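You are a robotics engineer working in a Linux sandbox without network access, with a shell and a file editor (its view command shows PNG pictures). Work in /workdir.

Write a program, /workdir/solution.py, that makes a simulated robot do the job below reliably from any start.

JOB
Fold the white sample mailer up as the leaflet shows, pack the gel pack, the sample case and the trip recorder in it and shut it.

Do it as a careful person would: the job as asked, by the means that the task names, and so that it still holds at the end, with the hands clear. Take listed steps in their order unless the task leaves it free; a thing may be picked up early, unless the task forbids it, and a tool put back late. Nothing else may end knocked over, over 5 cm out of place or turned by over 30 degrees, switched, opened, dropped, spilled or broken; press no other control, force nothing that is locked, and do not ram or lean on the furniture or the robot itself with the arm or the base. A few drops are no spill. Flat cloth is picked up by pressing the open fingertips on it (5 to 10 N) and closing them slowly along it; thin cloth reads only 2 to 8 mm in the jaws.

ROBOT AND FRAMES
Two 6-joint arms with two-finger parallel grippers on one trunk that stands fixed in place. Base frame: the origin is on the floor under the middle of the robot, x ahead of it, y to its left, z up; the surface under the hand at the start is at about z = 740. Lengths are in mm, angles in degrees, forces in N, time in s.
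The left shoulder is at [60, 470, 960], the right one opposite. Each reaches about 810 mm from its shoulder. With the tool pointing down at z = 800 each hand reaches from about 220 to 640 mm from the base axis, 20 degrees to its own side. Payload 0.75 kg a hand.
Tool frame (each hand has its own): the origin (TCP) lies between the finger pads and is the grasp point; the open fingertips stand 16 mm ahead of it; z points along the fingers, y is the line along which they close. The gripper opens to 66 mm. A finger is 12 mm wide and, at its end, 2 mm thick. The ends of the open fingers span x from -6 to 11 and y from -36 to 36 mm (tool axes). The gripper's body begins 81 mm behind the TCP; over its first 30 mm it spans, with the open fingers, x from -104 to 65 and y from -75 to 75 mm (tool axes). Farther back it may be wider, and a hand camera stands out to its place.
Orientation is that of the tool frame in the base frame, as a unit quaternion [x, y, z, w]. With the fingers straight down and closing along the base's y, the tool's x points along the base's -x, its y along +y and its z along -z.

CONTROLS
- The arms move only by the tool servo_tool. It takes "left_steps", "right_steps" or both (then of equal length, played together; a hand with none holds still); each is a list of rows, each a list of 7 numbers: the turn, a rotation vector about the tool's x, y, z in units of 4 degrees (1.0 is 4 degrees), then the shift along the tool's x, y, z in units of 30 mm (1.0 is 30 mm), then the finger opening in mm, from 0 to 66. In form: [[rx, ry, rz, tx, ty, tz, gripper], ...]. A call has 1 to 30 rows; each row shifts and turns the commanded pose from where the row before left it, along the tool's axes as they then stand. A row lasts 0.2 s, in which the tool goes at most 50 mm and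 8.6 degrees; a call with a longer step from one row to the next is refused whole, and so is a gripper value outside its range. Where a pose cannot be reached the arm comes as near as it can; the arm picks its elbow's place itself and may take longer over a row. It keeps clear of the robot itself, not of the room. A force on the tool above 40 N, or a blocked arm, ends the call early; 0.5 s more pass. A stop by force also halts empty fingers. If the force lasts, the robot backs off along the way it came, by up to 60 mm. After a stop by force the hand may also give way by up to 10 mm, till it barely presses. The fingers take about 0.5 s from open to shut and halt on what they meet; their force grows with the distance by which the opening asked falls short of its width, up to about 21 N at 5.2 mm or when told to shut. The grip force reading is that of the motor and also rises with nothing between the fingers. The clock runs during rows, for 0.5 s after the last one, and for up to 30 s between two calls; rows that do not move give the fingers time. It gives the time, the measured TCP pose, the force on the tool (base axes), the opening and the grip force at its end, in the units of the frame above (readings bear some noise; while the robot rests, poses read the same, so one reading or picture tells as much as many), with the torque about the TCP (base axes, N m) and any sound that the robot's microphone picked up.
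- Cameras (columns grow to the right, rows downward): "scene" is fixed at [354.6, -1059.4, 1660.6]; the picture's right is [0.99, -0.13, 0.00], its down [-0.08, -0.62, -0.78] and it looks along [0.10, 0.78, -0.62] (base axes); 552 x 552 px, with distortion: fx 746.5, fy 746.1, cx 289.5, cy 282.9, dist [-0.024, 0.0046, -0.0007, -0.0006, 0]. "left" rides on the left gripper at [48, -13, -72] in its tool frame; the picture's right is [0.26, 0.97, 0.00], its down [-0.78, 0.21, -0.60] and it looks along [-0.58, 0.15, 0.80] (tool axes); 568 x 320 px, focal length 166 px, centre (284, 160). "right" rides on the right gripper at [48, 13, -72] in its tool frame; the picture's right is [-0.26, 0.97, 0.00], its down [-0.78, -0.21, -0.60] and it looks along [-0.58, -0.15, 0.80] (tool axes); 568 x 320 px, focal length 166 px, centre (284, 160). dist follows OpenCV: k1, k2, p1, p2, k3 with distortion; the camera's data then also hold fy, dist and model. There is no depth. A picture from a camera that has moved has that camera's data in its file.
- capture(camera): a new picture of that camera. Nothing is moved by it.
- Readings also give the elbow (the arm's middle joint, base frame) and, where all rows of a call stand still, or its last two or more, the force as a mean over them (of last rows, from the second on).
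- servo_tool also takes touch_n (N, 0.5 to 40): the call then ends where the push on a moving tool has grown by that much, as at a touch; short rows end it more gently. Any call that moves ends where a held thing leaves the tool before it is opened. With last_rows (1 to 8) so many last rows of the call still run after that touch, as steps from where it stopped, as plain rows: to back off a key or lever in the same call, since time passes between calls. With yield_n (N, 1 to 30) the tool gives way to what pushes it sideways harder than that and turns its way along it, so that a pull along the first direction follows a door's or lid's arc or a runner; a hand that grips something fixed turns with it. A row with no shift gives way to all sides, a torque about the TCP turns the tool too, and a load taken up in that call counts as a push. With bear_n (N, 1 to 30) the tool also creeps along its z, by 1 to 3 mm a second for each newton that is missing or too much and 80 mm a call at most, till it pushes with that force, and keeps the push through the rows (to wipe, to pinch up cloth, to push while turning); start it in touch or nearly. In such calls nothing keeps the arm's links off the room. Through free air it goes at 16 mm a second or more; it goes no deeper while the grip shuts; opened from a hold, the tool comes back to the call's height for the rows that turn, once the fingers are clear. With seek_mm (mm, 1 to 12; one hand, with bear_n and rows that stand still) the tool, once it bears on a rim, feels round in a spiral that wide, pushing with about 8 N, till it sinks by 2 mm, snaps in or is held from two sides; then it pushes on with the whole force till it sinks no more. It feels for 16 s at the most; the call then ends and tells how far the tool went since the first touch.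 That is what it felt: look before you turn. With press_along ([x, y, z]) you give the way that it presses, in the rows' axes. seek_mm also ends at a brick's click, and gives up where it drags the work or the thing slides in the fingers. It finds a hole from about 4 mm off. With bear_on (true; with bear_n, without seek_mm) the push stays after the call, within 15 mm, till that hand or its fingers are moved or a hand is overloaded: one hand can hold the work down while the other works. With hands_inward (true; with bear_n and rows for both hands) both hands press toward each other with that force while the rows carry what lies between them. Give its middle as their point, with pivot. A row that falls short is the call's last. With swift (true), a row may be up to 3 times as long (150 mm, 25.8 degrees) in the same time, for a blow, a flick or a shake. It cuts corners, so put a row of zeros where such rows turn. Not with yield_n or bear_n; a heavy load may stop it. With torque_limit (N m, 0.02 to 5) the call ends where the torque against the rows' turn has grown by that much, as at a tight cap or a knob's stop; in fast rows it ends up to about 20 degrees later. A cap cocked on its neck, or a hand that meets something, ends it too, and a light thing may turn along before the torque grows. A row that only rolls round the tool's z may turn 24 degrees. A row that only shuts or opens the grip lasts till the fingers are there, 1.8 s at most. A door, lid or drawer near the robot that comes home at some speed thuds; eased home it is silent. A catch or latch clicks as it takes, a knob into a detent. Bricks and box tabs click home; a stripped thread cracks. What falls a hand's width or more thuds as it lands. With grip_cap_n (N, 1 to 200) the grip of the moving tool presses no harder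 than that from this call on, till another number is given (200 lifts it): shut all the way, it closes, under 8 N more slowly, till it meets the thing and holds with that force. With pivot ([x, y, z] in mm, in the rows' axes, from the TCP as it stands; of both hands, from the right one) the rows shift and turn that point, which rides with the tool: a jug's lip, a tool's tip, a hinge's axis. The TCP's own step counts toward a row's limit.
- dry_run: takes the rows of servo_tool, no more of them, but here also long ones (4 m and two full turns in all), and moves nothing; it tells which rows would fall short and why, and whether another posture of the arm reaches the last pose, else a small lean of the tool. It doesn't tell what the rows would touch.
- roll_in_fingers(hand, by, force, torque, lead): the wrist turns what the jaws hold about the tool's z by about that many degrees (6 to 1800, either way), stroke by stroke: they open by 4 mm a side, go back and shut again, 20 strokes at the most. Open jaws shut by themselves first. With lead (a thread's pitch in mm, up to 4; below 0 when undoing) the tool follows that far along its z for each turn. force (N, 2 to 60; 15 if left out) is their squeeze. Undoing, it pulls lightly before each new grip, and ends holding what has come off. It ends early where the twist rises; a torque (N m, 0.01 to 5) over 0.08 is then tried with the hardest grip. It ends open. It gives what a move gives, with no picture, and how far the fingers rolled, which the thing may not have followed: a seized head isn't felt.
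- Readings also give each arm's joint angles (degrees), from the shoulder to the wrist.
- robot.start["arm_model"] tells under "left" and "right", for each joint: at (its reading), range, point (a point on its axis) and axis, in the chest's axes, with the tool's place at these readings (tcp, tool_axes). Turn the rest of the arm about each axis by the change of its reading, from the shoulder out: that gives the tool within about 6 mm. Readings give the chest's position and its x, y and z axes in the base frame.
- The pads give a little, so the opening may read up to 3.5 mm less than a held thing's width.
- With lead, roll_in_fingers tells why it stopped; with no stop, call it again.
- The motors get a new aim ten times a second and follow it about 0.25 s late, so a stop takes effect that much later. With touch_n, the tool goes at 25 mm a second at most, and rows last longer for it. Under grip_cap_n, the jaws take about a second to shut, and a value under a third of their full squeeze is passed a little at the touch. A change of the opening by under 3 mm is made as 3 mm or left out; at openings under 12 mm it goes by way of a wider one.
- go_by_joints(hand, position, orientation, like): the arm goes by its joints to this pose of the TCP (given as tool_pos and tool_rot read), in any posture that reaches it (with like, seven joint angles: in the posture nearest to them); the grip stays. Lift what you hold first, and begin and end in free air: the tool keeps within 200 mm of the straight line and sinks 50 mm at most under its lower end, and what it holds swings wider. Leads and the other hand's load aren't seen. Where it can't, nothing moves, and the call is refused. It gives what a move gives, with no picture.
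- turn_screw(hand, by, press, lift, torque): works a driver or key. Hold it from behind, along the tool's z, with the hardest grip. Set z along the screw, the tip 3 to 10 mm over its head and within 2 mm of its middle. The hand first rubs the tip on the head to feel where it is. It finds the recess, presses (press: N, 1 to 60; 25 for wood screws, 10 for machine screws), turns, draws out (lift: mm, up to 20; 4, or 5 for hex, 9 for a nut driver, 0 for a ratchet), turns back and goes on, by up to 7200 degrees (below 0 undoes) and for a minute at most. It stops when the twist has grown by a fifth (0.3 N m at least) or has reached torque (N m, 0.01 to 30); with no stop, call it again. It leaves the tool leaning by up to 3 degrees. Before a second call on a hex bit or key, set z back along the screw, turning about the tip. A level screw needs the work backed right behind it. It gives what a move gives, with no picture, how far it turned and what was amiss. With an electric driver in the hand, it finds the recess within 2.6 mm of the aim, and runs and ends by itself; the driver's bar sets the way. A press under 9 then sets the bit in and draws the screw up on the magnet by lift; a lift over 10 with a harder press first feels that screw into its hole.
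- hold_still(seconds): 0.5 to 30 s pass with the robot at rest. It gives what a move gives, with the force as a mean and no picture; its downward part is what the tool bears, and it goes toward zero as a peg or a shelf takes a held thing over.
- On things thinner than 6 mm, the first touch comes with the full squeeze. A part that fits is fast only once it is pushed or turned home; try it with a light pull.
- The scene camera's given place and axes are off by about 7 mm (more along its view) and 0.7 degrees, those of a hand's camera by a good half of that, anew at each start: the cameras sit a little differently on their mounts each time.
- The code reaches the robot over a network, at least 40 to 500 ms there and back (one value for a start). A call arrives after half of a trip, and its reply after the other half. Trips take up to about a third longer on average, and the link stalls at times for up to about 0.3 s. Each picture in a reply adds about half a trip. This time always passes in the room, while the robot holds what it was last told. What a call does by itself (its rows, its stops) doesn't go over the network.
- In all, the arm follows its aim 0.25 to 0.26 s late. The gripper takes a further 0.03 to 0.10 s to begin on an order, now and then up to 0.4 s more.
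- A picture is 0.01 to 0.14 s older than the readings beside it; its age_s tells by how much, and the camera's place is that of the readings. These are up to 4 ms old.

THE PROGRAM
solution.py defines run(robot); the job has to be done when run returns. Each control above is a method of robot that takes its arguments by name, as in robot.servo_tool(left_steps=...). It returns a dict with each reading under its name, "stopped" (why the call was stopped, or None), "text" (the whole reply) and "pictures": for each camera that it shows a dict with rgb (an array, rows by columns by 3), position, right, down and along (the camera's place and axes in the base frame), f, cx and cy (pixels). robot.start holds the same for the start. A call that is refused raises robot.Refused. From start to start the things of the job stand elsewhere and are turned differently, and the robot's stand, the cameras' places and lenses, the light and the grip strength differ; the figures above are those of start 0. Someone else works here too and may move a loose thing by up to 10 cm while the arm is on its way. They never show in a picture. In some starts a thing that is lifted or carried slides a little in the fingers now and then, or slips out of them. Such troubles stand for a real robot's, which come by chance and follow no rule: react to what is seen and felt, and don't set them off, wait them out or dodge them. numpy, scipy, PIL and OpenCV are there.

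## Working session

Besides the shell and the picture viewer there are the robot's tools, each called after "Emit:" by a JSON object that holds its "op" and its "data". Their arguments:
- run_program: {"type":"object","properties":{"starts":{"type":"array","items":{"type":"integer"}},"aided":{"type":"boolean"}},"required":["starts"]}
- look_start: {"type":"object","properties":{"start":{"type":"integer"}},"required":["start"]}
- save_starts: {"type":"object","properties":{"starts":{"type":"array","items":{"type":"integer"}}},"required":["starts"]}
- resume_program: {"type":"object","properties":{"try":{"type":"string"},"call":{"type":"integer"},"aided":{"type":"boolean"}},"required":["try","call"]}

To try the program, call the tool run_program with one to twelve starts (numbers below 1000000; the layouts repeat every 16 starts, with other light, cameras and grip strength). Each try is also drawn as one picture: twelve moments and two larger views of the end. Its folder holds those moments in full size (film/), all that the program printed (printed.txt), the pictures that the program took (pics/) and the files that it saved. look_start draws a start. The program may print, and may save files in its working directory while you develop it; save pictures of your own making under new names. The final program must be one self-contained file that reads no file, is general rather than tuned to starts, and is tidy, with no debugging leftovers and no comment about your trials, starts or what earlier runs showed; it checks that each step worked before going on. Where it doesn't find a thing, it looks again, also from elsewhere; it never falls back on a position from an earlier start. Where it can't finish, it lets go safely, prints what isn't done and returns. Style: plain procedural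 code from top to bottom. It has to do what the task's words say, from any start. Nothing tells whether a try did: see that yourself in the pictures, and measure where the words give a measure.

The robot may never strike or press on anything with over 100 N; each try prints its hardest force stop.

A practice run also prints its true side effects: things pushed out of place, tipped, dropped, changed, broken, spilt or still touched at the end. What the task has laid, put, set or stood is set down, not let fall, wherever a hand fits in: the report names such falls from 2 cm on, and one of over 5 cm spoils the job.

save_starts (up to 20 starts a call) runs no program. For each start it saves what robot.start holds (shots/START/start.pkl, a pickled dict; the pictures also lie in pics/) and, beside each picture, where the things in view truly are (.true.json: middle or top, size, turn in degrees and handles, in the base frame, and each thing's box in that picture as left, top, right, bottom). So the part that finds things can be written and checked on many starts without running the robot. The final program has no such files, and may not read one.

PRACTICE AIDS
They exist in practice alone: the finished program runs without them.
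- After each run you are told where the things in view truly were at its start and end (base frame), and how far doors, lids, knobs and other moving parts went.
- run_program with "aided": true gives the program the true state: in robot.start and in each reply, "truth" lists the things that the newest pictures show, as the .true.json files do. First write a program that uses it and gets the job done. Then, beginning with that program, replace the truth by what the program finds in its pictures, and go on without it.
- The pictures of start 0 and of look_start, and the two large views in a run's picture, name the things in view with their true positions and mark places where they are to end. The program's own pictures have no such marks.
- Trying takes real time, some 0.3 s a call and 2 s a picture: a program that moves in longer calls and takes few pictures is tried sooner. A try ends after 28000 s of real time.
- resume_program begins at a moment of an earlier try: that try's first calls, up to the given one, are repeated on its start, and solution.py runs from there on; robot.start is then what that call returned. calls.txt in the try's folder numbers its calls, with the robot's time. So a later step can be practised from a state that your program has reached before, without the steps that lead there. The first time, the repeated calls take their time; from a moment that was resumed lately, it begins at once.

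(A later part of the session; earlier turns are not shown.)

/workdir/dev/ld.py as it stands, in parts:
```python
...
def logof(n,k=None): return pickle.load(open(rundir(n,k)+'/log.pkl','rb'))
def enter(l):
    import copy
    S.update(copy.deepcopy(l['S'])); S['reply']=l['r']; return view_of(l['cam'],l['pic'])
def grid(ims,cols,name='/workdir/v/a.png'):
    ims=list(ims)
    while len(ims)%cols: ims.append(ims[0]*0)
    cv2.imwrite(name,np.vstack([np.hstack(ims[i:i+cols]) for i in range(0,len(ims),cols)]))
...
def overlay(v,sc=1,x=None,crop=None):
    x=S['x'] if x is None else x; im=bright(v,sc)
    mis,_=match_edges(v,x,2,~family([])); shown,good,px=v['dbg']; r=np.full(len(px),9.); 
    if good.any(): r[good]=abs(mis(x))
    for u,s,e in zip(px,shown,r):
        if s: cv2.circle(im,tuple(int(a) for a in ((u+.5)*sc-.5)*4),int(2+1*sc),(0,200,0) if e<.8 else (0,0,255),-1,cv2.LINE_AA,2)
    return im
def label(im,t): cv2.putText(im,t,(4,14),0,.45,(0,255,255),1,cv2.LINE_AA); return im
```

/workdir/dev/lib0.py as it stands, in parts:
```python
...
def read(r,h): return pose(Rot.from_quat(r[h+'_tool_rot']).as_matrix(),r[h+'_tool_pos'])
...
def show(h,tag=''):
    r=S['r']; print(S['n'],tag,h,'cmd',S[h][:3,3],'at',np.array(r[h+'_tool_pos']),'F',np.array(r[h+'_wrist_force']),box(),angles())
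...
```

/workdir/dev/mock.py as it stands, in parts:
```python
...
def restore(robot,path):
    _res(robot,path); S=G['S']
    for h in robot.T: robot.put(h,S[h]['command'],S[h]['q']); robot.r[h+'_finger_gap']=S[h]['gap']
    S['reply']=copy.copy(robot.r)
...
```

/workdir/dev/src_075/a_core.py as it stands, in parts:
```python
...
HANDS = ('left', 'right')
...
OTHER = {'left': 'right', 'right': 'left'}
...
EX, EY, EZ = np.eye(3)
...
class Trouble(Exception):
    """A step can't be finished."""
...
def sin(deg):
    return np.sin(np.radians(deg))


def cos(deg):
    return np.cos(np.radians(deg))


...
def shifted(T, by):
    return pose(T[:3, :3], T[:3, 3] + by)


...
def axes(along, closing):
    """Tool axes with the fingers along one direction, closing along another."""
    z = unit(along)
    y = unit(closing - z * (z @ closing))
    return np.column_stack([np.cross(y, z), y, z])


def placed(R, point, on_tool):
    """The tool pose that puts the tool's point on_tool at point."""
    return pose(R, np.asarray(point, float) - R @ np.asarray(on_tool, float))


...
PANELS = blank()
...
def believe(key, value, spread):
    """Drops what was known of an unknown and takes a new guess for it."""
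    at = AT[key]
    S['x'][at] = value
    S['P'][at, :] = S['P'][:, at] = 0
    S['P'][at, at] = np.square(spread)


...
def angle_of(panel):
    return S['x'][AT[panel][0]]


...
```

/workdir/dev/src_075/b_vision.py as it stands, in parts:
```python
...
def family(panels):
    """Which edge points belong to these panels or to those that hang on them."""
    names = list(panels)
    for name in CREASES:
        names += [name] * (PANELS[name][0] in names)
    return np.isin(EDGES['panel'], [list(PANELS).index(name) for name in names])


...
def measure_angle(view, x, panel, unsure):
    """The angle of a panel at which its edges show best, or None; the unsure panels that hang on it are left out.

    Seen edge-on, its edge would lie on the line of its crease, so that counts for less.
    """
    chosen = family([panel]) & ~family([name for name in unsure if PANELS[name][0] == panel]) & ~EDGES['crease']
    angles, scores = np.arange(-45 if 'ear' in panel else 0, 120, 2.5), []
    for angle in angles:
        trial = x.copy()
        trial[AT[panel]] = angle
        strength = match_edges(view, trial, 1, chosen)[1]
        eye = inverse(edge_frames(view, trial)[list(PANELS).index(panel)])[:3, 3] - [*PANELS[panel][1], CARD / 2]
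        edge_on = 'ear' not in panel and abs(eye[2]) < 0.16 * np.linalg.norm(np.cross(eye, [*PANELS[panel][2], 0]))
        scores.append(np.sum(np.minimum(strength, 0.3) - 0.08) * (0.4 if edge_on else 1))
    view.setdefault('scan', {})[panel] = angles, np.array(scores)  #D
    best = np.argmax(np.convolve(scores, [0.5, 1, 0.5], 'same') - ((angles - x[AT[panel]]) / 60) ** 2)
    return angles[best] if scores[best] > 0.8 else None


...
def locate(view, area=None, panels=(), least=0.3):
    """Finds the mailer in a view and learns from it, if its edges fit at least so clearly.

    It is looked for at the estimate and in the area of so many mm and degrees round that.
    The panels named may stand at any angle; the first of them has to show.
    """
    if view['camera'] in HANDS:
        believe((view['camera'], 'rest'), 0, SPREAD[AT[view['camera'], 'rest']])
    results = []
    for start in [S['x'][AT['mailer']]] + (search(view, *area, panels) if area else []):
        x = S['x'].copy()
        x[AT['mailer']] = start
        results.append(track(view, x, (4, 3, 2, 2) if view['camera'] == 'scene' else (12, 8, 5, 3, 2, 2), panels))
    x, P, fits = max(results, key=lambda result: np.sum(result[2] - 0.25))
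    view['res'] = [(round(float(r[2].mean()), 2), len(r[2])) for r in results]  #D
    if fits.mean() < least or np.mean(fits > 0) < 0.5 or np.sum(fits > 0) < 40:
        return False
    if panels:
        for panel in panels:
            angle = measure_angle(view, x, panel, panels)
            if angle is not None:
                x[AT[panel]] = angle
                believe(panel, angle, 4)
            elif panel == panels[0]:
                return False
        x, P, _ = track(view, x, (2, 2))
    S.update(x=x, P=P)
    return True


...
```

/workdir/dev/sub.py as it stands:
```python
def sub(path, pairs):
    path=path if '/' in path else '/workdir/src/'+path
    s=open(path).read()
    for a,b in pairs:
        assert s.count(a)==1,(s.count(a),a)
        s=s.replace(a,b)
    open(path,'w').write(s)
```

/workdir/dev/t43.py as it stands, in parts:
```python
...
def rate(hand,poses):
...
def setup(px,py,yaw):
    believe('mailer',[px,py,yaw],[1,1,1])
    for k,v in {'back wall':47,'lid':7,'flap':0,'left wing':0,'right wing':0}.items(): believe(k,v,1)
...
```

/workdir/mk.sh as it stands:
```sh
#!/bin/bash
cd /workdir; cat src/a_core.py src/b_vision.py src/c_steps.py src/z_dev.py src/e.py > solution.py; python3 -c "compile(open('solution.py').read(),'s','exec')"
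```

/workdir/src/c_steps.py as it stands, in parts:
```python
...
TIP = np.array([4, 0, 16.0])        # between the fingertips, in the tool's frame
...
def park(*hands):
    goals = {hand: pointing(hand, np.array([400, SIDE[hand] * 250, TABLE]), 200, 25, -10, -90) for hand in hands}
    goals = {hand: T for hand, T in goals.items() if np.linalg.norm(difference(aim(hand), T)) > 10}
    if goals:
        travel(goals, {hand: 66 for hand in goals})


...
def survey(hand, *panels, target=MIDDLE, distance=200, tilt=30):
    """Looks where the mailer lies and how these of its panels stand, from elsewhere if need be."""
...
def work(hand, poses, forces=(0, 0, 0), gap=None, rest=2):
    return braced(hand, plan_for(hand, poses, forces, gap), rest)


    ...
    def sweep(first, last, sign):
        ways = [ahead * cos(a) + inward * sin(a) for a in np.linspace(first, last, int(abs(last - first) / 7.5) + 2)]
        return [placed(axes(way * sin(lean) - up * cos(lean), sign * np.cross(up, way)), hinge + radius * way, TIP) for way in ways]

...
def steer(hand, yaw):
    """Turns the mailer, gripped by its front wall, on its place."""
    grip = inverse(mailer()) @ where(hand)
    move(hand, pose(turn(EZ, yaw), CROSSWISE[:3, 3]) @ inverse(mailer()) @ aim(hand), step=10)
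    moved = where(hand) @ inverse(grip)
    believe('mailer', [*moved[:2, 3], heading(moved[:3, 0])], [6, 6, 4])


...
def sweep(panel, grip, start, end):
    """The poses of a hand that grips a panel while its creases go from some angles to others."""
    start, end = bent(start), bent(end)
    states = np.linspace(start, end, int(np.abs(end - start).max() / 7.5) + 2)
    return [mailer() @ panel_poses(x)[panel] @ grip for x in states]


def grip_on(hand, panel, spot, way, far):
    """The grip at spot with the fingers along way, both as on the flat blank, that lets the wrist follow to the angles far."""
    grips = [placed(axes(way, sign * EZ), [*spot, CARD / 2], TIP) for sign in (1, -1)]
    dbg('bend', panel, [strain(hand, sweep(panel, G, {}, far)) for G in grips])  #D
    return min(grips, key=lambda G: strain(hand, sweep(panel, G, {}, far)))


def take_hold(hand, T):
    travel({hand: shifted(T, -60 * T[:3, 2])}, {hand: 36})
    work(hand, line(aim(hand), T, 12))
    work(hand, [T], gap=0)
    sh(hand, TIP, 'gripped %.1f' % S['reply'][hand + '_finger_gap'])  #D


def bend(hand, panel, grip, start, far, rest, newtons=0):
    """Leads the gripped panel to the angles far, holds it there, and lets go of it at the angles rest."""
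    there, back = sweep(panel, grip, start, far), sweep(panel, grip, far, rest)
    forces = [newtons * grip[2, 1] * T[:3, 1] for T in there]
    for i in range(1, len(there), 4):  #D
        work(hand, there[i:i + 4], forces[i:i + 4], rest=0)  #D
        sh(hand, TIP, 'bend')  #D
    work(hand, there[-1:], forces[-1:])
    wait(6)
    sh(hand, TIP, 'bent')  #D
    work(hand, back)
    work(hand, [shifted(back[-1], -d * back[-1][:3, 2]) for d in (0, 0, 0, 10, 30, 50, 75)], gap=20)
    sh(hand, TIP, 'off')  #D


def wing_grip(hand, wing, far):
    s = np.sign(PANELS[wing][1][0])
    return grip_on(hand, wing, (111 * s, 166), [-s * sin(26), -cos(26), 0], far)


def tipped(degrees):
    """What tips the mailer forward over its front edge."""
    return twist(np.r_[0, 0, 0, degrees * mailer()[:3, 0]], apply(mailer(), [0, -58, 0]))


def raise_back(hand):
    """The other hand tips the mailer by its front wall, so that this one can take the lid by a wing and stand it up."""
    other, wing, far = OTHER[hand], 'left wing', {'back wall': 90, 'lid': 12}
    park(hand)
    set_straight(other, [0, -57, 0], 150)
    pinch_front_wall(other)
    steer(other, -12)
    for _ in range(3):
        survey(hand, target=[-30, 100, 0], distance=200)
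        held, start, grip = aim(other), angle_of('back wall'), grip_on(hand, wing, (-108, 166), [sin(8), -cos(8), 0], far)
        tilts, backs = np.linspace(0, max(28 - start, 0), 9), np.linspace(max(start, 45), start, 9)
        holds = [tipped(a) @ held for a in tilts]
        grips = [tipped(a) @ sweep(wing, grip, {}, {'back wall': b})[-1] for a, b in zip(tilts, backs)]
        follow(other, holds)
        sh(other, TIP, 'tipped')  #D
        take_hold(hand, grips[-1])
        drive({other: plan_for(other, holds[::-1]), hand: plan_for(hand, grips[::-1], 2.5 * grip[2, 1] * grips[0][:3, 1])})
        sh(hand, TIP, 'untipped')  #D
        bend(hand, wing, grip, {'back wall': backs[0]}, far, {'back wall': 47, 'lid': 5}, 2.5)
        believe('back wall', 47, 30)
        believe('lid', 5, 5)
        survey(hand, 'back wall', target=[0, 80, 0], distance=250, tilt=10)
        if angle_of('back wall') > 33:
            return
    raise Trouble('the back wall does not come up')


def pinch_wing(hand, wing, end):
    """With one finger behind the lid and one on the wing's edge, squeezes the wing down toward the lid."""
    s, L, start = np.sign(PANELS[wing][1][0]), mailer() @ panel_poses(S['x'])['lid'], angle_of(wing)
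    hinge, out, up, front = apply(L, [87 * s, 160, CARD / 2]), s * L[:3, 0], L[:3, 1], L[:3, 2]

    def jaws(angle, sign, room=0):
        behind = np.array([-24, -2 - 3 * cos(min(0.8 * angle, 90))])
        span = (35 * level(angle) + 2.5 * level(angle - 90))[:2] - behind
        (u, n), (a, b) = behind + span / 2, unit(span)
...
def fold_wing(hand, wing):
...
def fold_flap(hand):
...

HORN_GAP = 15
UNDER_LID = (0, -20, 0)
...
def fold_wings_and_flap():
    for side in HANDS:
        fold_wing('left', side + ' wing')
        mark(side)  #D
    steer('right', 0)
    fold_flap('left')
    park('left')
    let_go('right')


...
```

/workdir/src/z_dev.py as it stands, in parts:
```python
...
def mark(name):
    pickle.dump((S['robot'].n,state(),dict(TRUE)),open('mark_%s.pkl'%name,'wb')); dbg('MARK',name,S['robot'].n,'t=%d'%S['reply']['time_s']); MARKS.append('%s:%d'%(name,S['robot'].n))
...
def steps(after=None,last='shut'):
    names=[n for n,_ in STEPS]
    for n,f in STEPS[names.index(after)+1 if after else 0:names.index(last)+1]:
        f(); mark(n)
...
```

```bash
cd /workdir && cat > dev/t47.py <<'EOF'
exec(open('/workdir/dev/ld.py').read())
import sys
L=logof(int(sys.argv[1]),int(sys.argv[2])); ims=[]
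for l in L:
    if l['n'] in map(int,sys.argv[3:]):
        v=enter(l); ok=_locate(v,None,l.get('panels',()),0.6)
        ims.append(label(overlay(v,1),'%d %s %s'%(l['n'],l.get('panels'),v['res'])))
        for p,(a,s) in v.get('scan',{}).items(): print(l['n'],p,round(angle_of(p),1),' '.join('%d:%.1f'%z for z in zip(a[::2],np.convolve(s,[.25,.5,.25],'same')[::2])))
grid(ims,2)
EOF
python3 dev/t47.py 76 100 309 326 343 360 378 394
```

```text
309 back wall 45.4 0:-4.1 5:-5.0 10:-5.1 15:-5.0 20:-4.8 25:-4.1 30:-3.4 35:-2.7 40:-0.0 45:5.5 50:-0.7 55:-2.1 60:-4.7 65:-2.2 70:-1.0 75:-1.0 80:-1.0 85:-2.6 90:-2.2 95:-1.0 100:-1.5 105:-1.6 110:-1.7 115:-1.3
326 left wing 65.3 0:0.1 5:0.4 10:-0.1 15:-0.3 20:-0.6 25:-0.1 30:0.4 35:0.2 40:-0.5 45:-0.7 50:-1.2 55:-0.7 60:0.8 65:2.7 70:1.9 75:1.5 80:0.3 85:-0.6 90:-1.1 95:-1.6 100:-1.4 105:-1.4 110:-1.3 115:-1.3
343 left wing 94.5 0:0.8 5:0.3 10:-0.7 15:-0.3 20:0.3 25:0.8 30:0.5 35:1.0 40:0.4 45:-0.5 50:-0.6 55:-0.8 60:-0.7 65:-0.7 70:-0.5 75:-0.4 80:0.4 85:1.7 90:4.0 95:5.6 100:4.3 105:2.4 110:1.0 115:-0.4
360 right wing 74.6 0:-0.4 5:-0.9 10:-1.2 15:-1.3 20:-1.4 25:-1.4 30:-1.4 35:-1.5 40:-1.6 45:-1.6 50:-1.7 55:-1.1 60:-0.6 65:0.0 70:2.3 75:4.3 80:2.5 85:-0.1 90:-0.7 95:-1.4 100:-0.7 105:0.6 110:0.4 115:0.1
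378 right wing 99.6 0:-0.4 5:-1.0 10:-1.5 15:-1.5 20:-1.4 25:-1.6 30:-1.6 35:-1.6 40:-1.7 45:-1.9 50:-1.8 55:-1.6 60:-1.7 65:-1.6 70:-1.5 75:-1.3 80:-0.9 85:-0.2 90:0.6 95:2.2 100:3.1 105:2.3 110:0.5 115:-0.0
394 flap 115.5 0:-1.3 5:-1.9 10:-0.7 15:-0.9 20:-1.0 25:-2.1 30:-2.4 35:-2.3 40:-2.8 45:-2.9 50:-1.6 55:-2.1 60:-2.7 65:-2.7 70:-2.5 75:-1.8 80:-1.6 85:-1.4 90:-1.2 95:-1.3 100:-1.2 105:-1.0 110:-0.3 115:0.9
```

View /workdir/v/a.png

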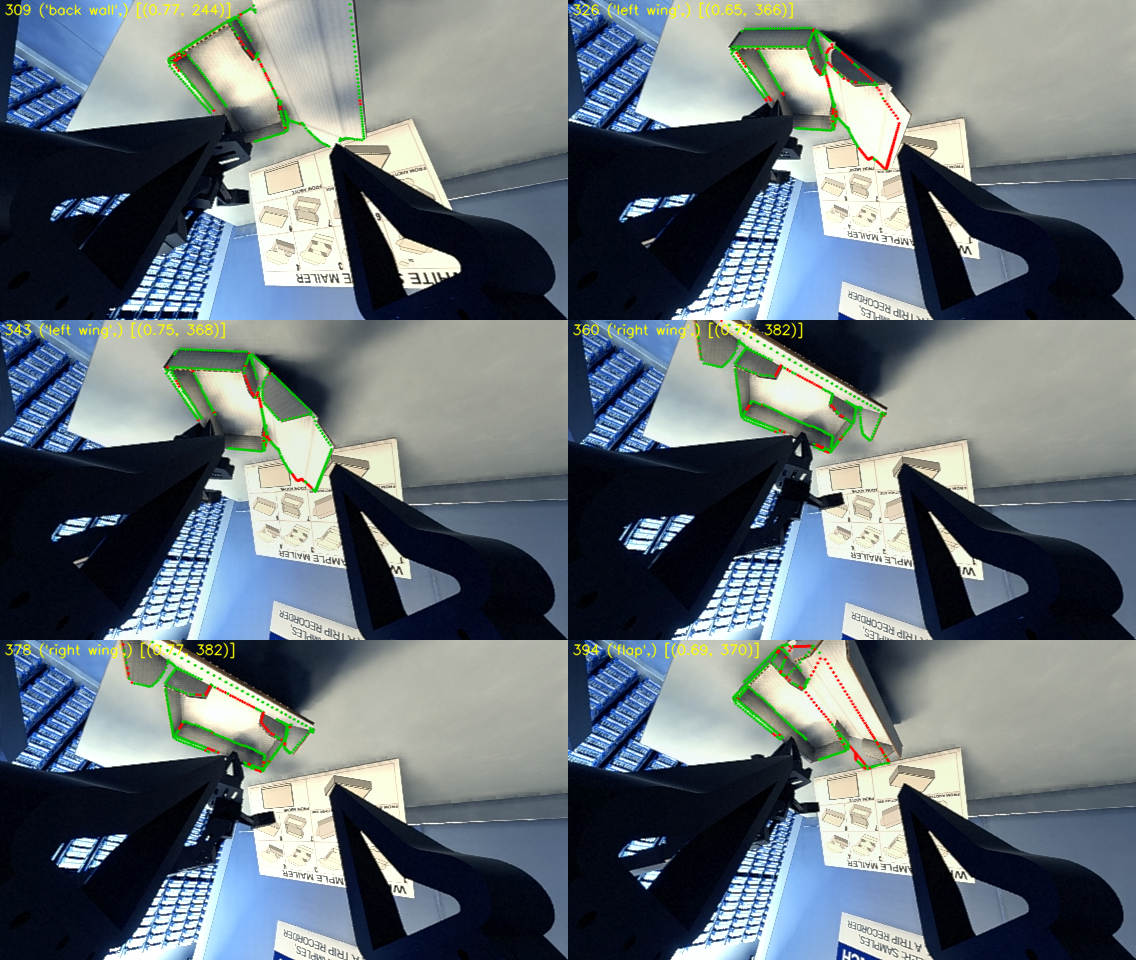

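```bash
cd /workdir; cp src/c_steps.py dev/c_steps_076.py; cat > dev/t48.py <<'EOF'
src=open('/workdir/dev/t44.py').read().split("for px,py,yaw in")[0]; exec(src)
def both(f):
    r=[f(sign) for sign in (1,-1)]; r=[rate('left',[shifted(P[0],-60*P[0][:3,2])]+P) for P in r]
    return ' | '.join('%3d %s'%o for o in r if o[0]>-5)
for px,py,yaw in ((420,-45,0),(420,-45,12),(420,-45,25),(420,-45,-12)):
  setup(px,py,yaw); believe('lid',2,1); print('==',px,py,yaw)
  for tau,X in ((0,0),(15,-20),(30,-40),(45,-50)):
    for low in (33,): print('flap',tau,low,both(lambda sign:sweep('flap',placed(axes([sin(tau),-cos(tau),0],sign*EZ),[X,214,1.5],TIP),{},{'flap':95,'back wall':low})[::2]))
for wing,s in (('left wing',-1),('right wing',1)):
  for yaw in (25*s,30*s,35*s):
    setup(420,-45,yaw); believe('lid',2,1)
    for tau in (26,34):
        print(wing,yaw,tau,both(lambda sign:sweep(wing,placed(axes([-s*sin(tau),-cos(tau),0],sign*EZ),[111*s,166,1.5],TIP),{},{wing:152})[::2]))
EOF
python3 dev/t48.py
```

```text
== 420 -45 0
flap 0 33   5 sh62 fr-21..54 p43..110 r-8..50 plat177 low126
flap 15 33  11 sh48 fr-30..73 p21..91 r-22..60 plat117 low118
flap 30 33 
flap 45 33  18 sh38 fr-135..-56 p28..72 r-93..25 plat-7 low78
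== 420 -45 12
flap 0 33   8 sh59 fr-14..63 p29..111 r-3..63 plat124 low126
flap 15 33  -3 sh50 fr-24..92 p6..98 r-25..75 plat82 low118
flap 30 33  10 sh45 fr-116..-34 p20..90 r-100..14 plat9 low101
flap 45 33  24 sh43 fr-104..-47 p41..85 r-91..11 plat-20 low78
== 420 -45 25
flap 0 33  -4 sh57 fr-6..70 p12..112 r-174..-100 plat74 low126 |   3 sh57 fr-6..70 p13..112 r5..78 plat81 low126
flap 15 33   1 sh53 fr-90..-16 p11..106 r-97..-3 plat41 low116
flap 30 33  15 sh52 fr-86..-28 p34..103 r-92..2 plat6 low101
flap 45 33  15 sh52 fr-80..-39 p54..101 r-88..3 plat-27 low78
== 420 -45 -12
flap 0 33   1 sh66 fr-27..48 p58..109 r-10..36 plat196 low126
flap 15 33  20 sh47 fr-34..61 p34..83 r-23..48 plat149 low118
flap 30 33   0 sh38 fr-48..105 p9..68 r-63..66 plat100 low105
flap 45 33 
left wing -25 26  12 sh51 fr16..93 p22..91 r-63..144 plat102 low83
left wing -25 34   1 sh60 fr5..119 p11..104 r-87..148 plat82 low76
left wing -30 26  10 sh57 fr16..83 p28..98 r-59..142 plat126 low83
left wing -30 34  -3 sh71 fr7..105 p16..116 r-79..148 plat106 low76
left wing -35 26   2 sh65 fr16..75 p33..107 r-56..141 plat148 low83
left wing -35 34 
right wing 25 26  17 sh41 fr-34..57 p27..63 r-35..5 plat108 low80
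right wing 25 34  20 sh47 fr-41..56 p37..74 r-28..7 plat110 low73
right wing 30 26  20 sh37 fr-38..62 p30..57 r-25..4 plat103 low80
right wing 30 34  25 sh42 fr-42..61 p41..68 r-21..5 plat106 low73
right wing 35 26  24 sh33 fr-41..67 p34..51 r-16..2 plat95 low80
right wing 35 34  29 sh38 fr-42..65 p45..63 r-14..3 plat95 low73
```

```bash
cd /workdir && python3 - <<'EOF'
exec(open('dev/sub.py').read())
s=open('src/c_steps.py').read()
a=s.index('def pinch_wing('); b=s.index('HORN_GAP = 15')
s=s[:a]+'''def look_at_lid(hand, *panels):
    """Looks how the lid leans now, and how these panels stand on it."""
    believe('back wall', angle_of('back wall'), 30)
    believe('lid', 3, 3)
    survey(hand, 'back wall', *panels, target=[-30, 110, 40], distance=230, tilt=25)


def fold_on_lid(hand, panel, yaw, spot, way, far, rest, least):
    """Bends a panel of the standing lid, while the other hand holds the mailer at that yaw."""
    steer(OTHER[hand], yaw)
    look_at_lid(hand, panel)
    for _ in range(3):
        grip = grip_on(hand, panel, spot, way, far)
        take_hold(hand, sweep(panel, grip, {}, {})[0])
        bend(hand, panel, grip, {}, far, {panel: rest})
        believe(panel, rest, 30)
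        look_at_lid(hand, panel)
        if angle_of(panel) > least:
            return
    raise Trouble(f'the {panel} does not stay folded')


'''+s[b:]
a=s.index('def wing_grip('); b=s.index('def tipped(')
s=s[:a]+s[b:]
open('src/c_steps.py','w').write(s)
sub('c_steps.py',[("""    for side in HANDS:
        fold_wing('left', side + ' wing')
        mark(side)  #D
    steer('right', 0)
    fold_flap('left')
    park('left')
""","""    for wing, s in (('left wing', -1), ('right wing', 1)):
        fold_on_lid('left', wing, 27 * s, (111 * s, 166), [-s * sin(26), -cos(26), 0], {wing: 154}, 88, 80)
    fold_on_lid('left', 'flap', -12, (-20, 214), [sin(15), -cos(15), 0], {'flap': 95, 'back wall': 33}, 53, 42)
    park('left')
    steer('right', 0)
"""),("""        believe('back wall', 47, 30)
        believe('lid', 5, 5)
        survey(hand, 'back wall', target=[0, 80, 0], distance=250, tilt=10)
""","""        believe('back wall', 47, 30)
        look_at_lid(hand)
"""),("for i in range(1, len(there), 4):  #D\n        work(hand, there[i:i + 4], forces[i:i + 4], rest=0)","for i in range(1, len(there), 3):  #D\n        work(hand, there[i:i + 3], forces[i:i + 3], rest=0)")])
sub('b_vision.py',[("""    \"\"\"The angle of a panel at which its edges show best, or None; the unsure panels that hang on it are left out.""","""    \"\"\"The angle of a panel at which its edges show best, or None; the unsure panels are left out."""),
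("~family([name for name in unsure if PANELS[name][0] == panel])","~family(unsure)"),
("""        for panel in panels:
            angle = measure_angle(view, x, panel, panels)
""","""        for i, panel in enumerate(panels):
            angle = measure_angle(view, x, panel, panels[i + 1:])
"""),("            elif panel == panels[0]:\n","            elif i == 0 or 'ear' not in panel:\n"),
("The panels named may stand at any angle; the first of them has to show.","The panels named may stand at any angle; they have to show, but for the ears on a side.")])
EOF
cat > src/e.py <<'EOF'
def main(robot):
    restore(robot,'/workdir/runs/075_start100/mark_rolled.pkl')
    steps('rolled','shut')
EOF
./mk.sh; python3 dev/mock.py 4 | grep -v "tuck_flap\|lower_lid"; cat /tmp/mock/dbg.txt | grep -E "^bend|TROUBLE|EXC"
```

```text
   !! call 304 bend<raise_back<attempt hands 10 low 103 leaflet 491 platform 63 body-card 58 fingers-card 1
   !! call 305 bend<raise_back<attempt hands 10 low 103 leaflet 491 platform 63 body-card 58 fingers-card 1
   !! call 307 bend<raise_back<attempt hands 10 low 103 leaflet 491 platform 63 body-card 58 fingers-card 1
   !! call 322 bend<fold_on_lid<fold_wings_and_flap hands 71 low 103 leaflet 471 platform 174 body-card 6 fingers-card 1
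   !! call 326 bend<fold_on_lid<fold_wings_and_flap hands 70 low 103 leaflet 483 platform 140 body-card 1 fingers-card 1
   !! call 333 travel<take_hold<fold_on_lid hands 130 low 103 leaflet 527 platform 112 body-card 89 fingers-card 14
   !! call 341 bend<fold_on_lid<fold_wings_and_flap hands 48 low 103 leaflet 519 platform 129 body-card 6 fingers-card 1
   !! call 358 bend<fold_on_lid<fold_wings_and_flap hands 19 low 103 leaflet 491 platform 148 body-card 16 fingers-card 0
   !! call 359 bend<fold_on_lid<fold_wings_and_flap hands 11 low 102 leaflet 491 platform 142 body-card 7 fingers-card 1
   !! call 360 bend<fold_on_lid<fold_wings_and_flap hands 11 low 102 leaflet 491 platform 142 body-card 7 fingers-card 1
   !! call 362 bend<fold_on_lid<fold_wings_and_flap hands 11 low 102 leaflet 491 platform 142 body-card 7 fingers-card 1
   !! call 456 travel<park<lid_stays_down hands 94 low 140 leaflet 457 platform 85 body-card 4 fingers-card 0
open:310 flap:369 gel:389 sample:409 trip:428 shut:474
time 337 calls 155
bend left wing [999, np.float64(82.13085421300848)]
bend left wing [999, np.float64(153.66294293718175)]
bend right wing [999, np.float64(32.5658262419789)]
bend flap [999, np.float64(48.71366501064405)]
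```

Emit:
{"op": "resume_program", "data": {"try": "075_start100", "call": 287, "aided": true}}

```text
start 100: the program ran to its end; ended at 1160 s after 188 calls; force stops 0; side effects: none; picture: runs/077_start100/film.png
truly, at the start (base frame, mm): white sample mailer middle [412.0, 45.0, 741.0], turned -176.0 degrees; gel pack middle [509.0, 309.0, 751.0], turned -161.0 degrees; white sample mailer inside top [413.0, 44.0, 743.0], turned -176.0 degrees; sample case middle [687.0, -293.0, 752.0], turned 123.0 degrees; trip recorder middle [435.0, -330.0, 749.0], turned 149.0 degrees; white sample mailer right front ear middle [295.0, 118.0, 741.0], turned to -0.0 degrees (shut 90.0, open 0.0); white sample mailer front wall middle [407.0, 124.0, 741.0], turned to -0.0 degrees (shut 90.0, open 0.0); white sample mailer wall top middle [406.0, 148.0, 741.0], turned to -0.0 degrees (shut 90.0, open 0.0); white sample mailer inner wall middle [404.0, 173.0, 741.0], turned to 0.0 degrees (shut 90.0, open 0.0); white sample mailer right side middle [300.0, 38.0, 741.0], turned to 0.0 degrees (shut 90.0, open 0.0); white sample mailer right back ear middle [305.0, -39.0, 741.0], turned to 0.0 degrees (shut 90.0, open 0.0); white sample mailer right lid wing middle [320.0, -115.0, 741.0], turned to 0.0 degrees (shut 90.0, open 0.0); white sample mailer back wall middle [418.0, -33.0, 741.0], turned to -0.0 degrees (shut 90.0, open 0.0); white sample mailer left front ear middle [520.0, 133.0, 741.0], turned to -0.0 degrees (shut 90.0, open 0.0); white sample mailer lid flap middle [427.0, -174.0, 741.0], turned to 0.0 degrees (shut 90.0, open 0.0); white sample mailer lid middle [422.0, -105.0, 741.0], turned to -0.0 degrees (shut 90.0, open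 0.0)
truly, at the end (base frame, mm): white sample mailer middle [428.0, -49.0, 741.0], turned 0.0 degrees; gel pack middle [373.0, -41.0, 754.0], turned -1.0 degrees; white sample mailer inside top [428.0, -47.0, 743.0], turned 0.0 degrees; sample case middle [420.0, -41.0, 755.0], turned 0.0 degrees; trip recorder middle [477.0, -42.0, 752.0], turned 0.0 degrees; white sample mailer wall top middle [428.0, -102.0, 785.0], turned to 90.5 degrees (shut 90.0, open 0.0); white sample mailer front wall middle [428.0, -106.0, 763.0], turned to 89.3 degrees (shut 90.0, open 0.0); white sample mailer inner wall middle [428.0, -99.0, 763.0], turned to 88.6 degrees (shut 90.0, open 0.0); white sample mailer left side middle [336.0, -50.0, 763.0], turned to 89.9 degrees (shut 90.0, open 0.0); white sample mailer lid middle [428.0, -42.0, 781.0], turned to 96.4 degrees (shut 90.0, open 0.0); white sample mailer left back ear middle [360.0, 4.0, 763.0], turned to 89.4 degrees (shut 90.0, open 0.0); white sample mailer back wall middle [427.0, 9.0, 763.0], turned to 87.3 degrees (shut 90.0, open 0.0); white sample mailer right side middle [519.0, -48.0, 763.0], turned to 89.9 degrees (shut 90.0, open 0.0); white sample mailer right lid wing middle [515.0, -43.0, 766.0], turned to 87.5 degrees (shut 90.0, open 0.0); white sample mailer right back ear middle [495.0, 5.0, 763.0], turned to 89.3 degrees (shut 90.0, open 0.0)
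truly, parts that move: white sample mailer right front ear turns from 90 (shut) to 0 (open) degrees: -0 at the start, -0 to -0 on the way, -0 at the end; white sample mailer front wall turns from 90 (shut) to 0 (open) degrees: -0 at the start, -0 to 90.6 on the way, 89.3 at the end; white sample mailer wall top turns from 90 (shut) to 0 (open) degrees: -0 at the start, -0 to 93.6 on the way, 90.5 at the end; white sample mailer inner wall turns from 90 (shut) to 0 (open) degrees: 0 at the start, 0 to 88.6 on the way, 88.6 at the end; white sample mailer right side turns from 90 (shut) to 0 (open) degrees: 0 at the start, 0 to 89.9 on the way, 89.9 at the end; white sample mailer right back ear turns from 90 (shut) to 0 (open) degrees: 0 at the start, 0 to 90.8 on the way, 89.3 at the end; white sample mailer right lid wing turns from 90 (shut) to 0 (open) degrees: 0 at the start, -0.8 to 149.7 on the way, 87.5 at the end; white sample mailer back wall turns from 90 (shut) to 0 (open) degrees: -0 at the start, -0.2 to 90.6 on the way, 87.3 at the end
open:310 flap:370 gel:391 sample:412 trip:432 shut:475
```

```bash
cd /workdir && sed -n '/^30[0-9]/,/MARK flap/p' runs/077_start100/dbg.txt | cut -c1-170 | grep -v STOP; sed -n '/MARK trip/,$p' runs/077_start100/dbg.txt | cut -c1-170; python3 dev/t47.py 77 100 $(grep "survey l back" runs/077_start100/dbg.txt | cut -d' ' -f1 | tail -6) | cut -c1-230
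```

```text
300 gripped 2.0 l w -108.0 139.1 106.5 | at -107.6 139.2 106.5 | F 0 0 0 g27.9 | 421 -55 -12 t28 
301 untipped l w -108.0 134.0 78.9 | at -106.8 135.1 79.1 | F -1 3 0 g27.9 | 424 -51 -11 t3 front=90.6 beR=83.4 back=30.0 lid=12.0 beL=83.5
302 bend l w -108.0 98.6 102.4 | at -108.1 98.3 102.5 | F -8 7 1 g28.5 | 423 -50 -10 t1 beR=86.9 back=56.8 lid=10.5 wL=-1.1 beL=87.0
303 bend l w -108.0 57.0 110.5 | at -107.1 55.5 110.7 | F -6 10 1 g28.1 | 423 -50 -10 t0 front=89.4 beR=88.8 back=80.7 lid=11.5 beL=88.8
304 bend l w -108.0 42.8 109.5 | at -106.4 40.5 110.7 | F -8 13 1 g27.4 | 423 -50 -10 t0 back=88.1 lid=12.5 wL=-2.2
306 bent l w -108.0 42.8 109.5 | at -107.9 39.8 110.2 | F 4 -4 2 g28.0 | 421 -49 -10 t0 back=90.0 lid=11.1
308 off l w -118.4 172.5 143.8 | at -116.7 171.2 146.1 | F 4 -1 0 g0.0 | 422 -49 -11 t0 beR=86.2 back=46.7 lid=0.6 wL=-1.1 beL=86.2
310 survey l back wall err -4.2 2.4 -0.2 top 89/92 beR 82/86 beL 83/86
MARK open 310 t=808
313 survey l back wall left wing err -4.4 1.4 -0.2 top 89/92 beR 82/86 beL 83/86
bend left wing [999, np.float64(151.5633724150208)]
316 gripped 2.0 l w -111.0 132.3 80.5 | at -111.9 133.2 79.9 | F -3 0 0 g27.5 | 426 -50 -27 t0 back=45.8 wL=-0.2
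317 bend l w -109.3 125.7 86.6 | at -109.4 125.5 86.7 | F -2 0 -5 g28.2 | 426 -50 -27 t0 lid=1.8 wL=20.5
318 bend l w -104.3 120.0 91.8 | at -104.1 120.7 91.4 | F -10 1 2 g28.0 | 427 -51 -27 t0 lid=0.1 wL=42.9
319 bend l w -96.8 116.1 95.4 | at -96.1 117.0 95.2 | F -12 3 2 g28.4 | 427 -51 -27 t0 lid=1.6 wL=65.2
320 bend l w -87.9 114.6 96.8 | at -87.5 116.0 96.1 | F -13 2 2 g28.2 | 427 -51 -27 t0 back=44.5 lid=2.7 wL=87.2
321 bend l w -78.8 115.7 95.9 | at -78.4 117.2 95.2 | F -14 2 0 g27.9 | 427 -51 -27 t0 wL=109.4
322 bend l w -71.0 119.1 92.7 | at -70.3 121.0 91.9 | F -18 2 2 g28.3 | 427 -51 -28 t0 wL=131.4
323 bend l w -65.4 124.5 87.7 | at -65.9 127.6 85.6 | F -24 4 2 g28.2 | 428 -53 -27 t0 flap=-13.4 lid=-4.1 wL=145.5
325 bent l w -65.4 124.5 87.7 | at -65.5 127.2 86.0 | F -7 3 0 g28.3 | 428 -53 -27 t0 back=45.7
327 off l w -89.0 136.3 168.6 | at -90.1 137.3 164.8 | F 1 0 -1 g0.1 | 428 -53 -27 t0 back=43.1 flap=-1.3 lid=0.9 wL=86.2
329 survey l back wall left wing err -4.7 2.2 -0.2 top 89/92 beR 82/86 beL 83/86
332 survey l back wall right wing err -0.9 3.9 -0.4 top 89/92 beR 82/86 beL 83/86
bend right wing [999, np.float64(30.941651983655582)]
335 gripped 2.0 l w 111.0 135.8 76.9 | at 110.4 136.7 75.4 | F 0 1 0 g27.3 | 418 -50 27 t0 
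336 bend l w 109.3 129.5 83.4 | at 109.8 130.3 81.7 | F -1 1 -4 g28.4 | 418 -50 26 t0 wR=19.1
337 bend l w 104.3 124.1 88.9 | at 105.6 125.5 86.8 | F 1 0 -5 g28.0 | 418 -50 26 t0 wR=41.2
338 bend l w 96.9 120.4 92.7 | at 98.4 121.0 91.0 | F 8 -14 -2 g28.1 | 419 -50 26 t0 wR=63.6
339 bend l w 87.9 118.9 94.2 | at 89.4 119.3 92.7 | F 5 -12 -1 g27.7 | 419 -50 26 t0 wR=85.9 lid=1.9
340 bend l w 78.8 119.9 93.2 | at 80.3 120.2 91.7 | F 5 -12 -2 g28.2 | 419 -50 26 t0 wR=108.1 back=42.1
341 bend l w 71.0 123.2 89.8 | at 71.5 123.4 88.2 | F 3 -14 -3 g27.9 | 419 -50 26 t0 wR=130.6
342 bend l w 65.4 128.3 84.6 | at 68.9 130.5 81.2 | F 2 -11 -7 g27.9 | 420 -50 26 t0 wR=149.6 flap=-17.1 lid=-1.1
344 bent l w 65.4 128.3 84.6 | at 68.9 130.7 81.6 | F 0 0 -2 g27.9 | 420 -50 26 t0 flap=-14.9
346 off l w 89.0 144.0 164.8 | at 89.2 144.7 159.3 | F 1 -3 -2 g0.0 | 419 -50 27 t0 wR=87.6 back=43.9 flap=-5.2 lid=0.1
348 survey l back wall right wing err -0.9 4.6 -0.3 top 89/92 beR 82/86 wR 91/87 flap 0/-5 lid 2/0 beL 83/86
351 locate left None False [(0.83, 237)] err -4.2 2.8 -0.4 top 89/92 beR 82/86 wR 91/87 flap 0/-5 lid 3/0 beL 83/86
351 locate left (110, 32) False [(0.84, 237), (0.85, 237), (0.84, 237), (0.43, 265), (0.49, 266)] err -4.2 2.8 -0.4 top 89/92 beR 82/86 wR 91/87 flap 0/-5 lid 3/0 beL 83/
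351 locate left (180, 180) False [(0.84, 237), (0.85, 237), (0.84, 237), (0.32, 295), (0.43, 265)] err -4.2 2.8 -0.4 top 89/92 beR 82/86 wR 91/87 flap 0/-5 lid 3/0 beL 83
353 survey l back wall flap err -4.8 2.9 0.0 top 89/92 beR 82/86 wR 91/87 flap 25/-5 beL 83/86
bend flap [np.float64(162.52625391962712), np.float64(49.22629030958956)]
356 gripped 2.0 l w -20.0 165.6 113.5 | at -20.5 164.7 114.2 | F 1 0 2 g27.8 | 428 -51 -14 t0 back=42.1 flap=22.8 lid=2.8
357 bend l w -20.0 166.9 109.0 | at -19.5 166.1 109.9 | F -11 7 2 g28.3 | 428 -50 -14 t0 back=38.5 flap=44.4
358 bend l w -20.0 167.9 103.2 | at -19.9 165.9 104.3 | F -11 9 1 g27.9 | 428 -50 -14 t0 back=36.0 flap=65.6
359 bend l w -20.0 168.9 96.0 | at -20.3 166.1 96.8 | F -11 10 2 g27.9 | 428 -50 -14 t0 back=33.7 flap=87.3
360 bend l w -20.0 169.3 93.4 | at -20.9 166.6 93.5 | F -12 11 2 g28.1 | 428 -50 -13 t0 back=32.8 flap=94.4
362 bent l w -20.0 169.3 93.4 | at -21.2 166.7 93.4 | F 0 -2 0 g28.4 | 428 -50 -13 t0 
364 off l w -39.4 150.5 185.9 | at -40.8 151.1 181.4 | F -3 3 -5 g0.0 | 428 -50 -13 t0 back=40.6 flap=54.8 lid=0.8
366 survey l back wall flap err -5.2 3.8 0.2 top 89/92 beR 82/86 wR 90/87 flap 44/54 lid 3/0
MARK flap 370 t=935
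MARK trip 432 t=1064
434 survey r err -4.2 4.6 -0.4 beR 82/86 wR 91/87 flap 45/54 lid 4/0
436 claw r w -0.0 -56.3 40.3 | at -1.0 -57.0 37.0 | F -1 1 16 g7.9 | 424 -48 2 t0 
438 behind l w -0.0 156.7 32.7 | at 1.5 157.3 31.4 | F -1 1 0 g0.0 | 424 -48 2 t0 back=46.1
439 lid 88 10 l w 0.0 74.6 73.5 | at -2.7 74.7 70.9 | F -8 8 4 g0.1 | 424 -48 2 t0 beR=90.0 back=90.6 lid=4.9 beL=90.0
440 lid 90 30 l w -0.0 53.7 67.9 | at 1.7 57.1 62.9 | F -7 11 4 g0.0 | 424 -48 2 t0 front=90.4 lid=26.1
441 lid 90 52 l w -0.0 39.0 56.5 | at 1.8 42.1 50.5 | F -7 10 6 g0.1 | 424 -48 2 t0 lid=52.2
442 alone l w -0.0 39.0 56.5 | at 1.1 44.0 47.0 | F 0 0 0 g0.6 | 424 -49 2 t0 front=89.3 lid=54.7
443 ready r w -0.0 -94.0 46.3 | at -1.5 -93.5 43.5 | F 1 1 -2 g0.0 | 424 -50 1 t0 lid=71.2
444 horn 14.9 r w -0.0 -76.0 46.2 | at -1.4 -76.3 43.4 | F -9 -6 2 g0.1 | 425 -50 1 t0 flap=62.1
445 horn 14.5 r w -0.0 -68.0 47.2 | at -0.2 -70.5 44.5 | F -9 -8 1 g0.0 | 426 -51 1 t0 flap=76.1 lid=67.8
446 horn 14.2 r w -0.0 -61.0 47.3 | at 0.1 -63.8 43.5 | F -9 -11 0 g0.1 | 426 -52 2 t0 flap=90.3 lid=66.0
447 horn 15.2 r w -0.0 -52.0 45.8 | at 1.4 -53.9 44.1 | F -8 -14 1 g0.7 | 427 -52 1 t0 front=90.6 flap=107.0 lid=64.0
448 horn 14.9 r w -0.0 -50.0 38.3 | at -3.3 -49.9 33.2 | F -8 -11 5 g0.1 | 423 -47 1 t0 front=89.3 top=90.6 inner=88.5 flap=105.0 lid=70.1
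449 press l w -0.0 38.9 44.8 | at -1.6 36.6 40.2 | F 6 -7 10 g0.6 | 423 -47 1 t0 back=85.1 flap=99.0 lid=78.1 beL=89.1
450 press7 l w -0.0 36.5 37.8 | at -0.9 35.4 33.3 | F -2 3 9 g0.0 | 424 -48 1 t0 back=86.1 lid=84.9 wL=87.3
450 press r w -0.0 -50.0 38.3 | at -2.1 -51.8 32.8 | F 0 0 0 g0.1 | 424 -48 1 t0 
451 press10 l w -0.0 36.5 37.8 | at -1.5 36.6 30.5 | F 2 -4 9 g0.0 | 424 -48 1 t0 lid=87.7
451 press r w -0.0 -50.0 38.3 | at -2.3 -51.5 32.7 | F 0 0 0 g0.2 | 424 -48 1 t0 
452 captured l w -0.0 36.5 37.8 | at -3.5 36.2 29.2 | F 0 -2 4 g0.1 | 422 -49 0 t0 flap=89.3 lid=89.2
453 shut l w -0.0 31.3 30.1 | at -1.0 32.4 26.3 | F -10 11 9 g1.1 | 424 -52 0 t0 back=90.6 flap=87.1 lid=93.1 beL=90.7
461 survey r err -2.7 4.7 -0.1 beR 82/89 wR 91/87 beL 83/89
463 home r w 1.0 -24.5 87.9 | at 0.7 -24.3 87.4 | F -3 -3 0 g21.6 | 425 -52 0 t0 back=87.2 flap=83.6 lid=95.8 beL=89.3
464 home r w 1.0 -24.5 67.9 | at 2.0 -24.0 68.0 | F 0 0 0 g21.9 | 425 -52 0 t0 
465 home r w 1.0 -24.5 60.9 | at -3.3 -28.6 49.4 | F 1 0 0 g22.1 | 425 -52 0 t0 
466 home r w 1.0 -24.5 54.9 | at -6.0 -29.4 39.8 | F 0 0 2 g21.6 | 425 -52 0 t0 
467 home r w 1.0 -24.5 48.9 | at -4.8 -28.9 39.8 | F -8 -8 7 g22.1 | 425 -51 0 t0 
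468 home r w 1.0 -24.5 43.9 | at -2.6 -26.4 39.7 | F -4 -2 11 g21.9 | 428 -49 0 t0 
474 survey r err -2.5 4.0 -0.1 feR 86/89 beR 82/89 wR 91/87 beL 83/89
MARK shut 475 t=1160
313 back wall 44.9 0:-5.8 5:-8.2 10:-7.7 15:-4.3 20:-4.1 25:-5.0 30:-5.1 35:-4.8 40:-2.7 45:3.5 50:-1.6 55:-2.7 60:-1.6 65:-0.2 70:-0.8 75:-1.5 80:-2.3 85:-3.8 90:-2.2 95:-0.7 100:-0.5 105:-1.5 110:-2.5 115:-2.8
313 left wing -0.3 0:2.6 5:-0.3 10:-1.5 15:-1.1 20:-0.6 25:-0.3 30:-1.0 35:-0.5 40:-0.1 45:0.1 50:-0.1 55:-0.7 60:-0.6 65:-0.4 70:-0.7 75:-0.6 80:-0.4 85:-0.3 90:-0.4 95:-0.4 100:-0.7 105:-1.4 110:-1.8 115:-2.0
329 back wall 42.5 0:-6.3 5:-8.5 10:-7.5 15:-4.5 20:-3.9 25:-5.5 30:-5.3 35:-5.2 40:0.8 45:1.5 50:-3.8 55:-3.5 60:-1.5 65:-0.2 70:-0.8 75:-1.7 80:-3.8 85:-4.0 90:-3.1 95:-1.4 100:-1.7 105:-2.2 110:-2.7 115:-2.9
329 left wing 85.1 0:-0.9 5:-0.8 10:-0.3 15:-0.1 20:0.3 25:0.7 30:1.6 35:0.2 40:0.3 45:0.8 50:0.7 55:-0.0 60:-0.9 65:-0.7 70:-0.2 75:0.5 80:2.7 85:5.7 90:3.0 95:2.8 100:1.9 105:1.2 110:0.0 115:-0.7
332 back wall 42.5 0:-1.5 5:-2.0 10:-1.4 15:-0.5 20:-2.3 25:-3.7 30:-1.6 35:-0.3 40:3.9 45:3.0 50:0.5 55:-0.1 60:-0.2 65:0.2 70:1.1 75:-0.0 80:-1.0 85:-0.2 90:1.5 95:1.8 100:0.7 105:-0.6 110:-1.1 115:-1.0
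332 right wing -0.4 0:3.6 5:0.8 10:-1.2 15:-1.6 20:-1.9 25:-2.1 30:-2.0 35:-2.0 40:-2.2 45:-2.3 50:-2.2 55:-2.2 60:-2.2 65:-2.3 70:-2.3 75:-2.2 80:-2.1 85:-2.0 90:-1.9 95:-1.7 100:-1.9 105:-2.0 110:-2.0 115:-1.7
348 back wall 42.7 0:-1.2 5:-1.9 10:-2.4 15:-0.6 20:-1.6 25:-2.5 30:-2.5 35:-0.4 40:4.6 45:2.2 50:0.6 55:0.2 60:-0.2 65:0.3 70:1.4 75:1.1 80:0.4 85:-0.6 90:0.5 95:1.6 100:0.5 105:-0.3 110:-1.3 115:-0.9
348 right wing 91.8 0:-1.1 5:-1.3 10:-1.5 15:-1.6 20:-2.0 25:-2.1 30:-2.1 35:-2.1 40:-2.0 45:-2.0 50:-1.6 55:-0.9 60:-0.7 65:-0.6 70:-0.4 75:0.3 80:0.7 85:0.8 90:0.9 95:0.8 100:0.1 105:-0.3 110:-0.5 115:-0.9
353 back wall 42.2 0:-0.7 5:-1.2 10:-3.6 15:-3.8 20:-2.0 25:1.0 30:0.1 35:0.6 40:2.3 45:2.8 50:1.6 55:0.5 60:-1.3 65:-1.9 70:-2.3 75:-2.4 80:-2.2 85:-2.4 90:-1.3 95:0.2 100:-0.2 105:-0.6 110:-0.3 115:0.5
353 flap 25.1 0:-1.0 5:-1.2 10:-0.7 15:-1.5 20:0.4 25:-0.6 30:-2.3 35:-2.4 40:-2.3 45:-2.7 50:-2.2 55:-1.9 60:-2.2 65:-1.2 70:-0.4 75:-0.0 80:0.1 85:1.1 90:1.2 95:1.1 100:0.5 105:0.8 110:0.5 115:-0.2
366 back wall 41.5 0:-4.1 5:-6.2 10:-5.9 15:-3.4 20:1.5 25:1.2 30:-0.8 35:0.9 40:7.3 45:5.3 50:3.0 55:-0.5 60:-0.6 65:-0.5 70:-0.6 75:-1.7 80:-2.2 85:-2.1 90:-1.3 95:-1.1 100:-1.4 105:-2.2 110:-1.5 115:-0.7
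366 flap 44.3 0:-1.3 5:-0.4 10:-0.6 15:-1.0 20:1.6 25:1.0 30:-0.5 35:-0.4 40:2.4 45:2.1 50:-0.8 55:-1.9 60:-2.1 65:-2.5 70:-2.8 75:-2.5 80:-2.2 85:-2.3 90:-2.2 95:-1.9 100:-1.2 105:-1.0 110:-0.9 115:-1.0
```

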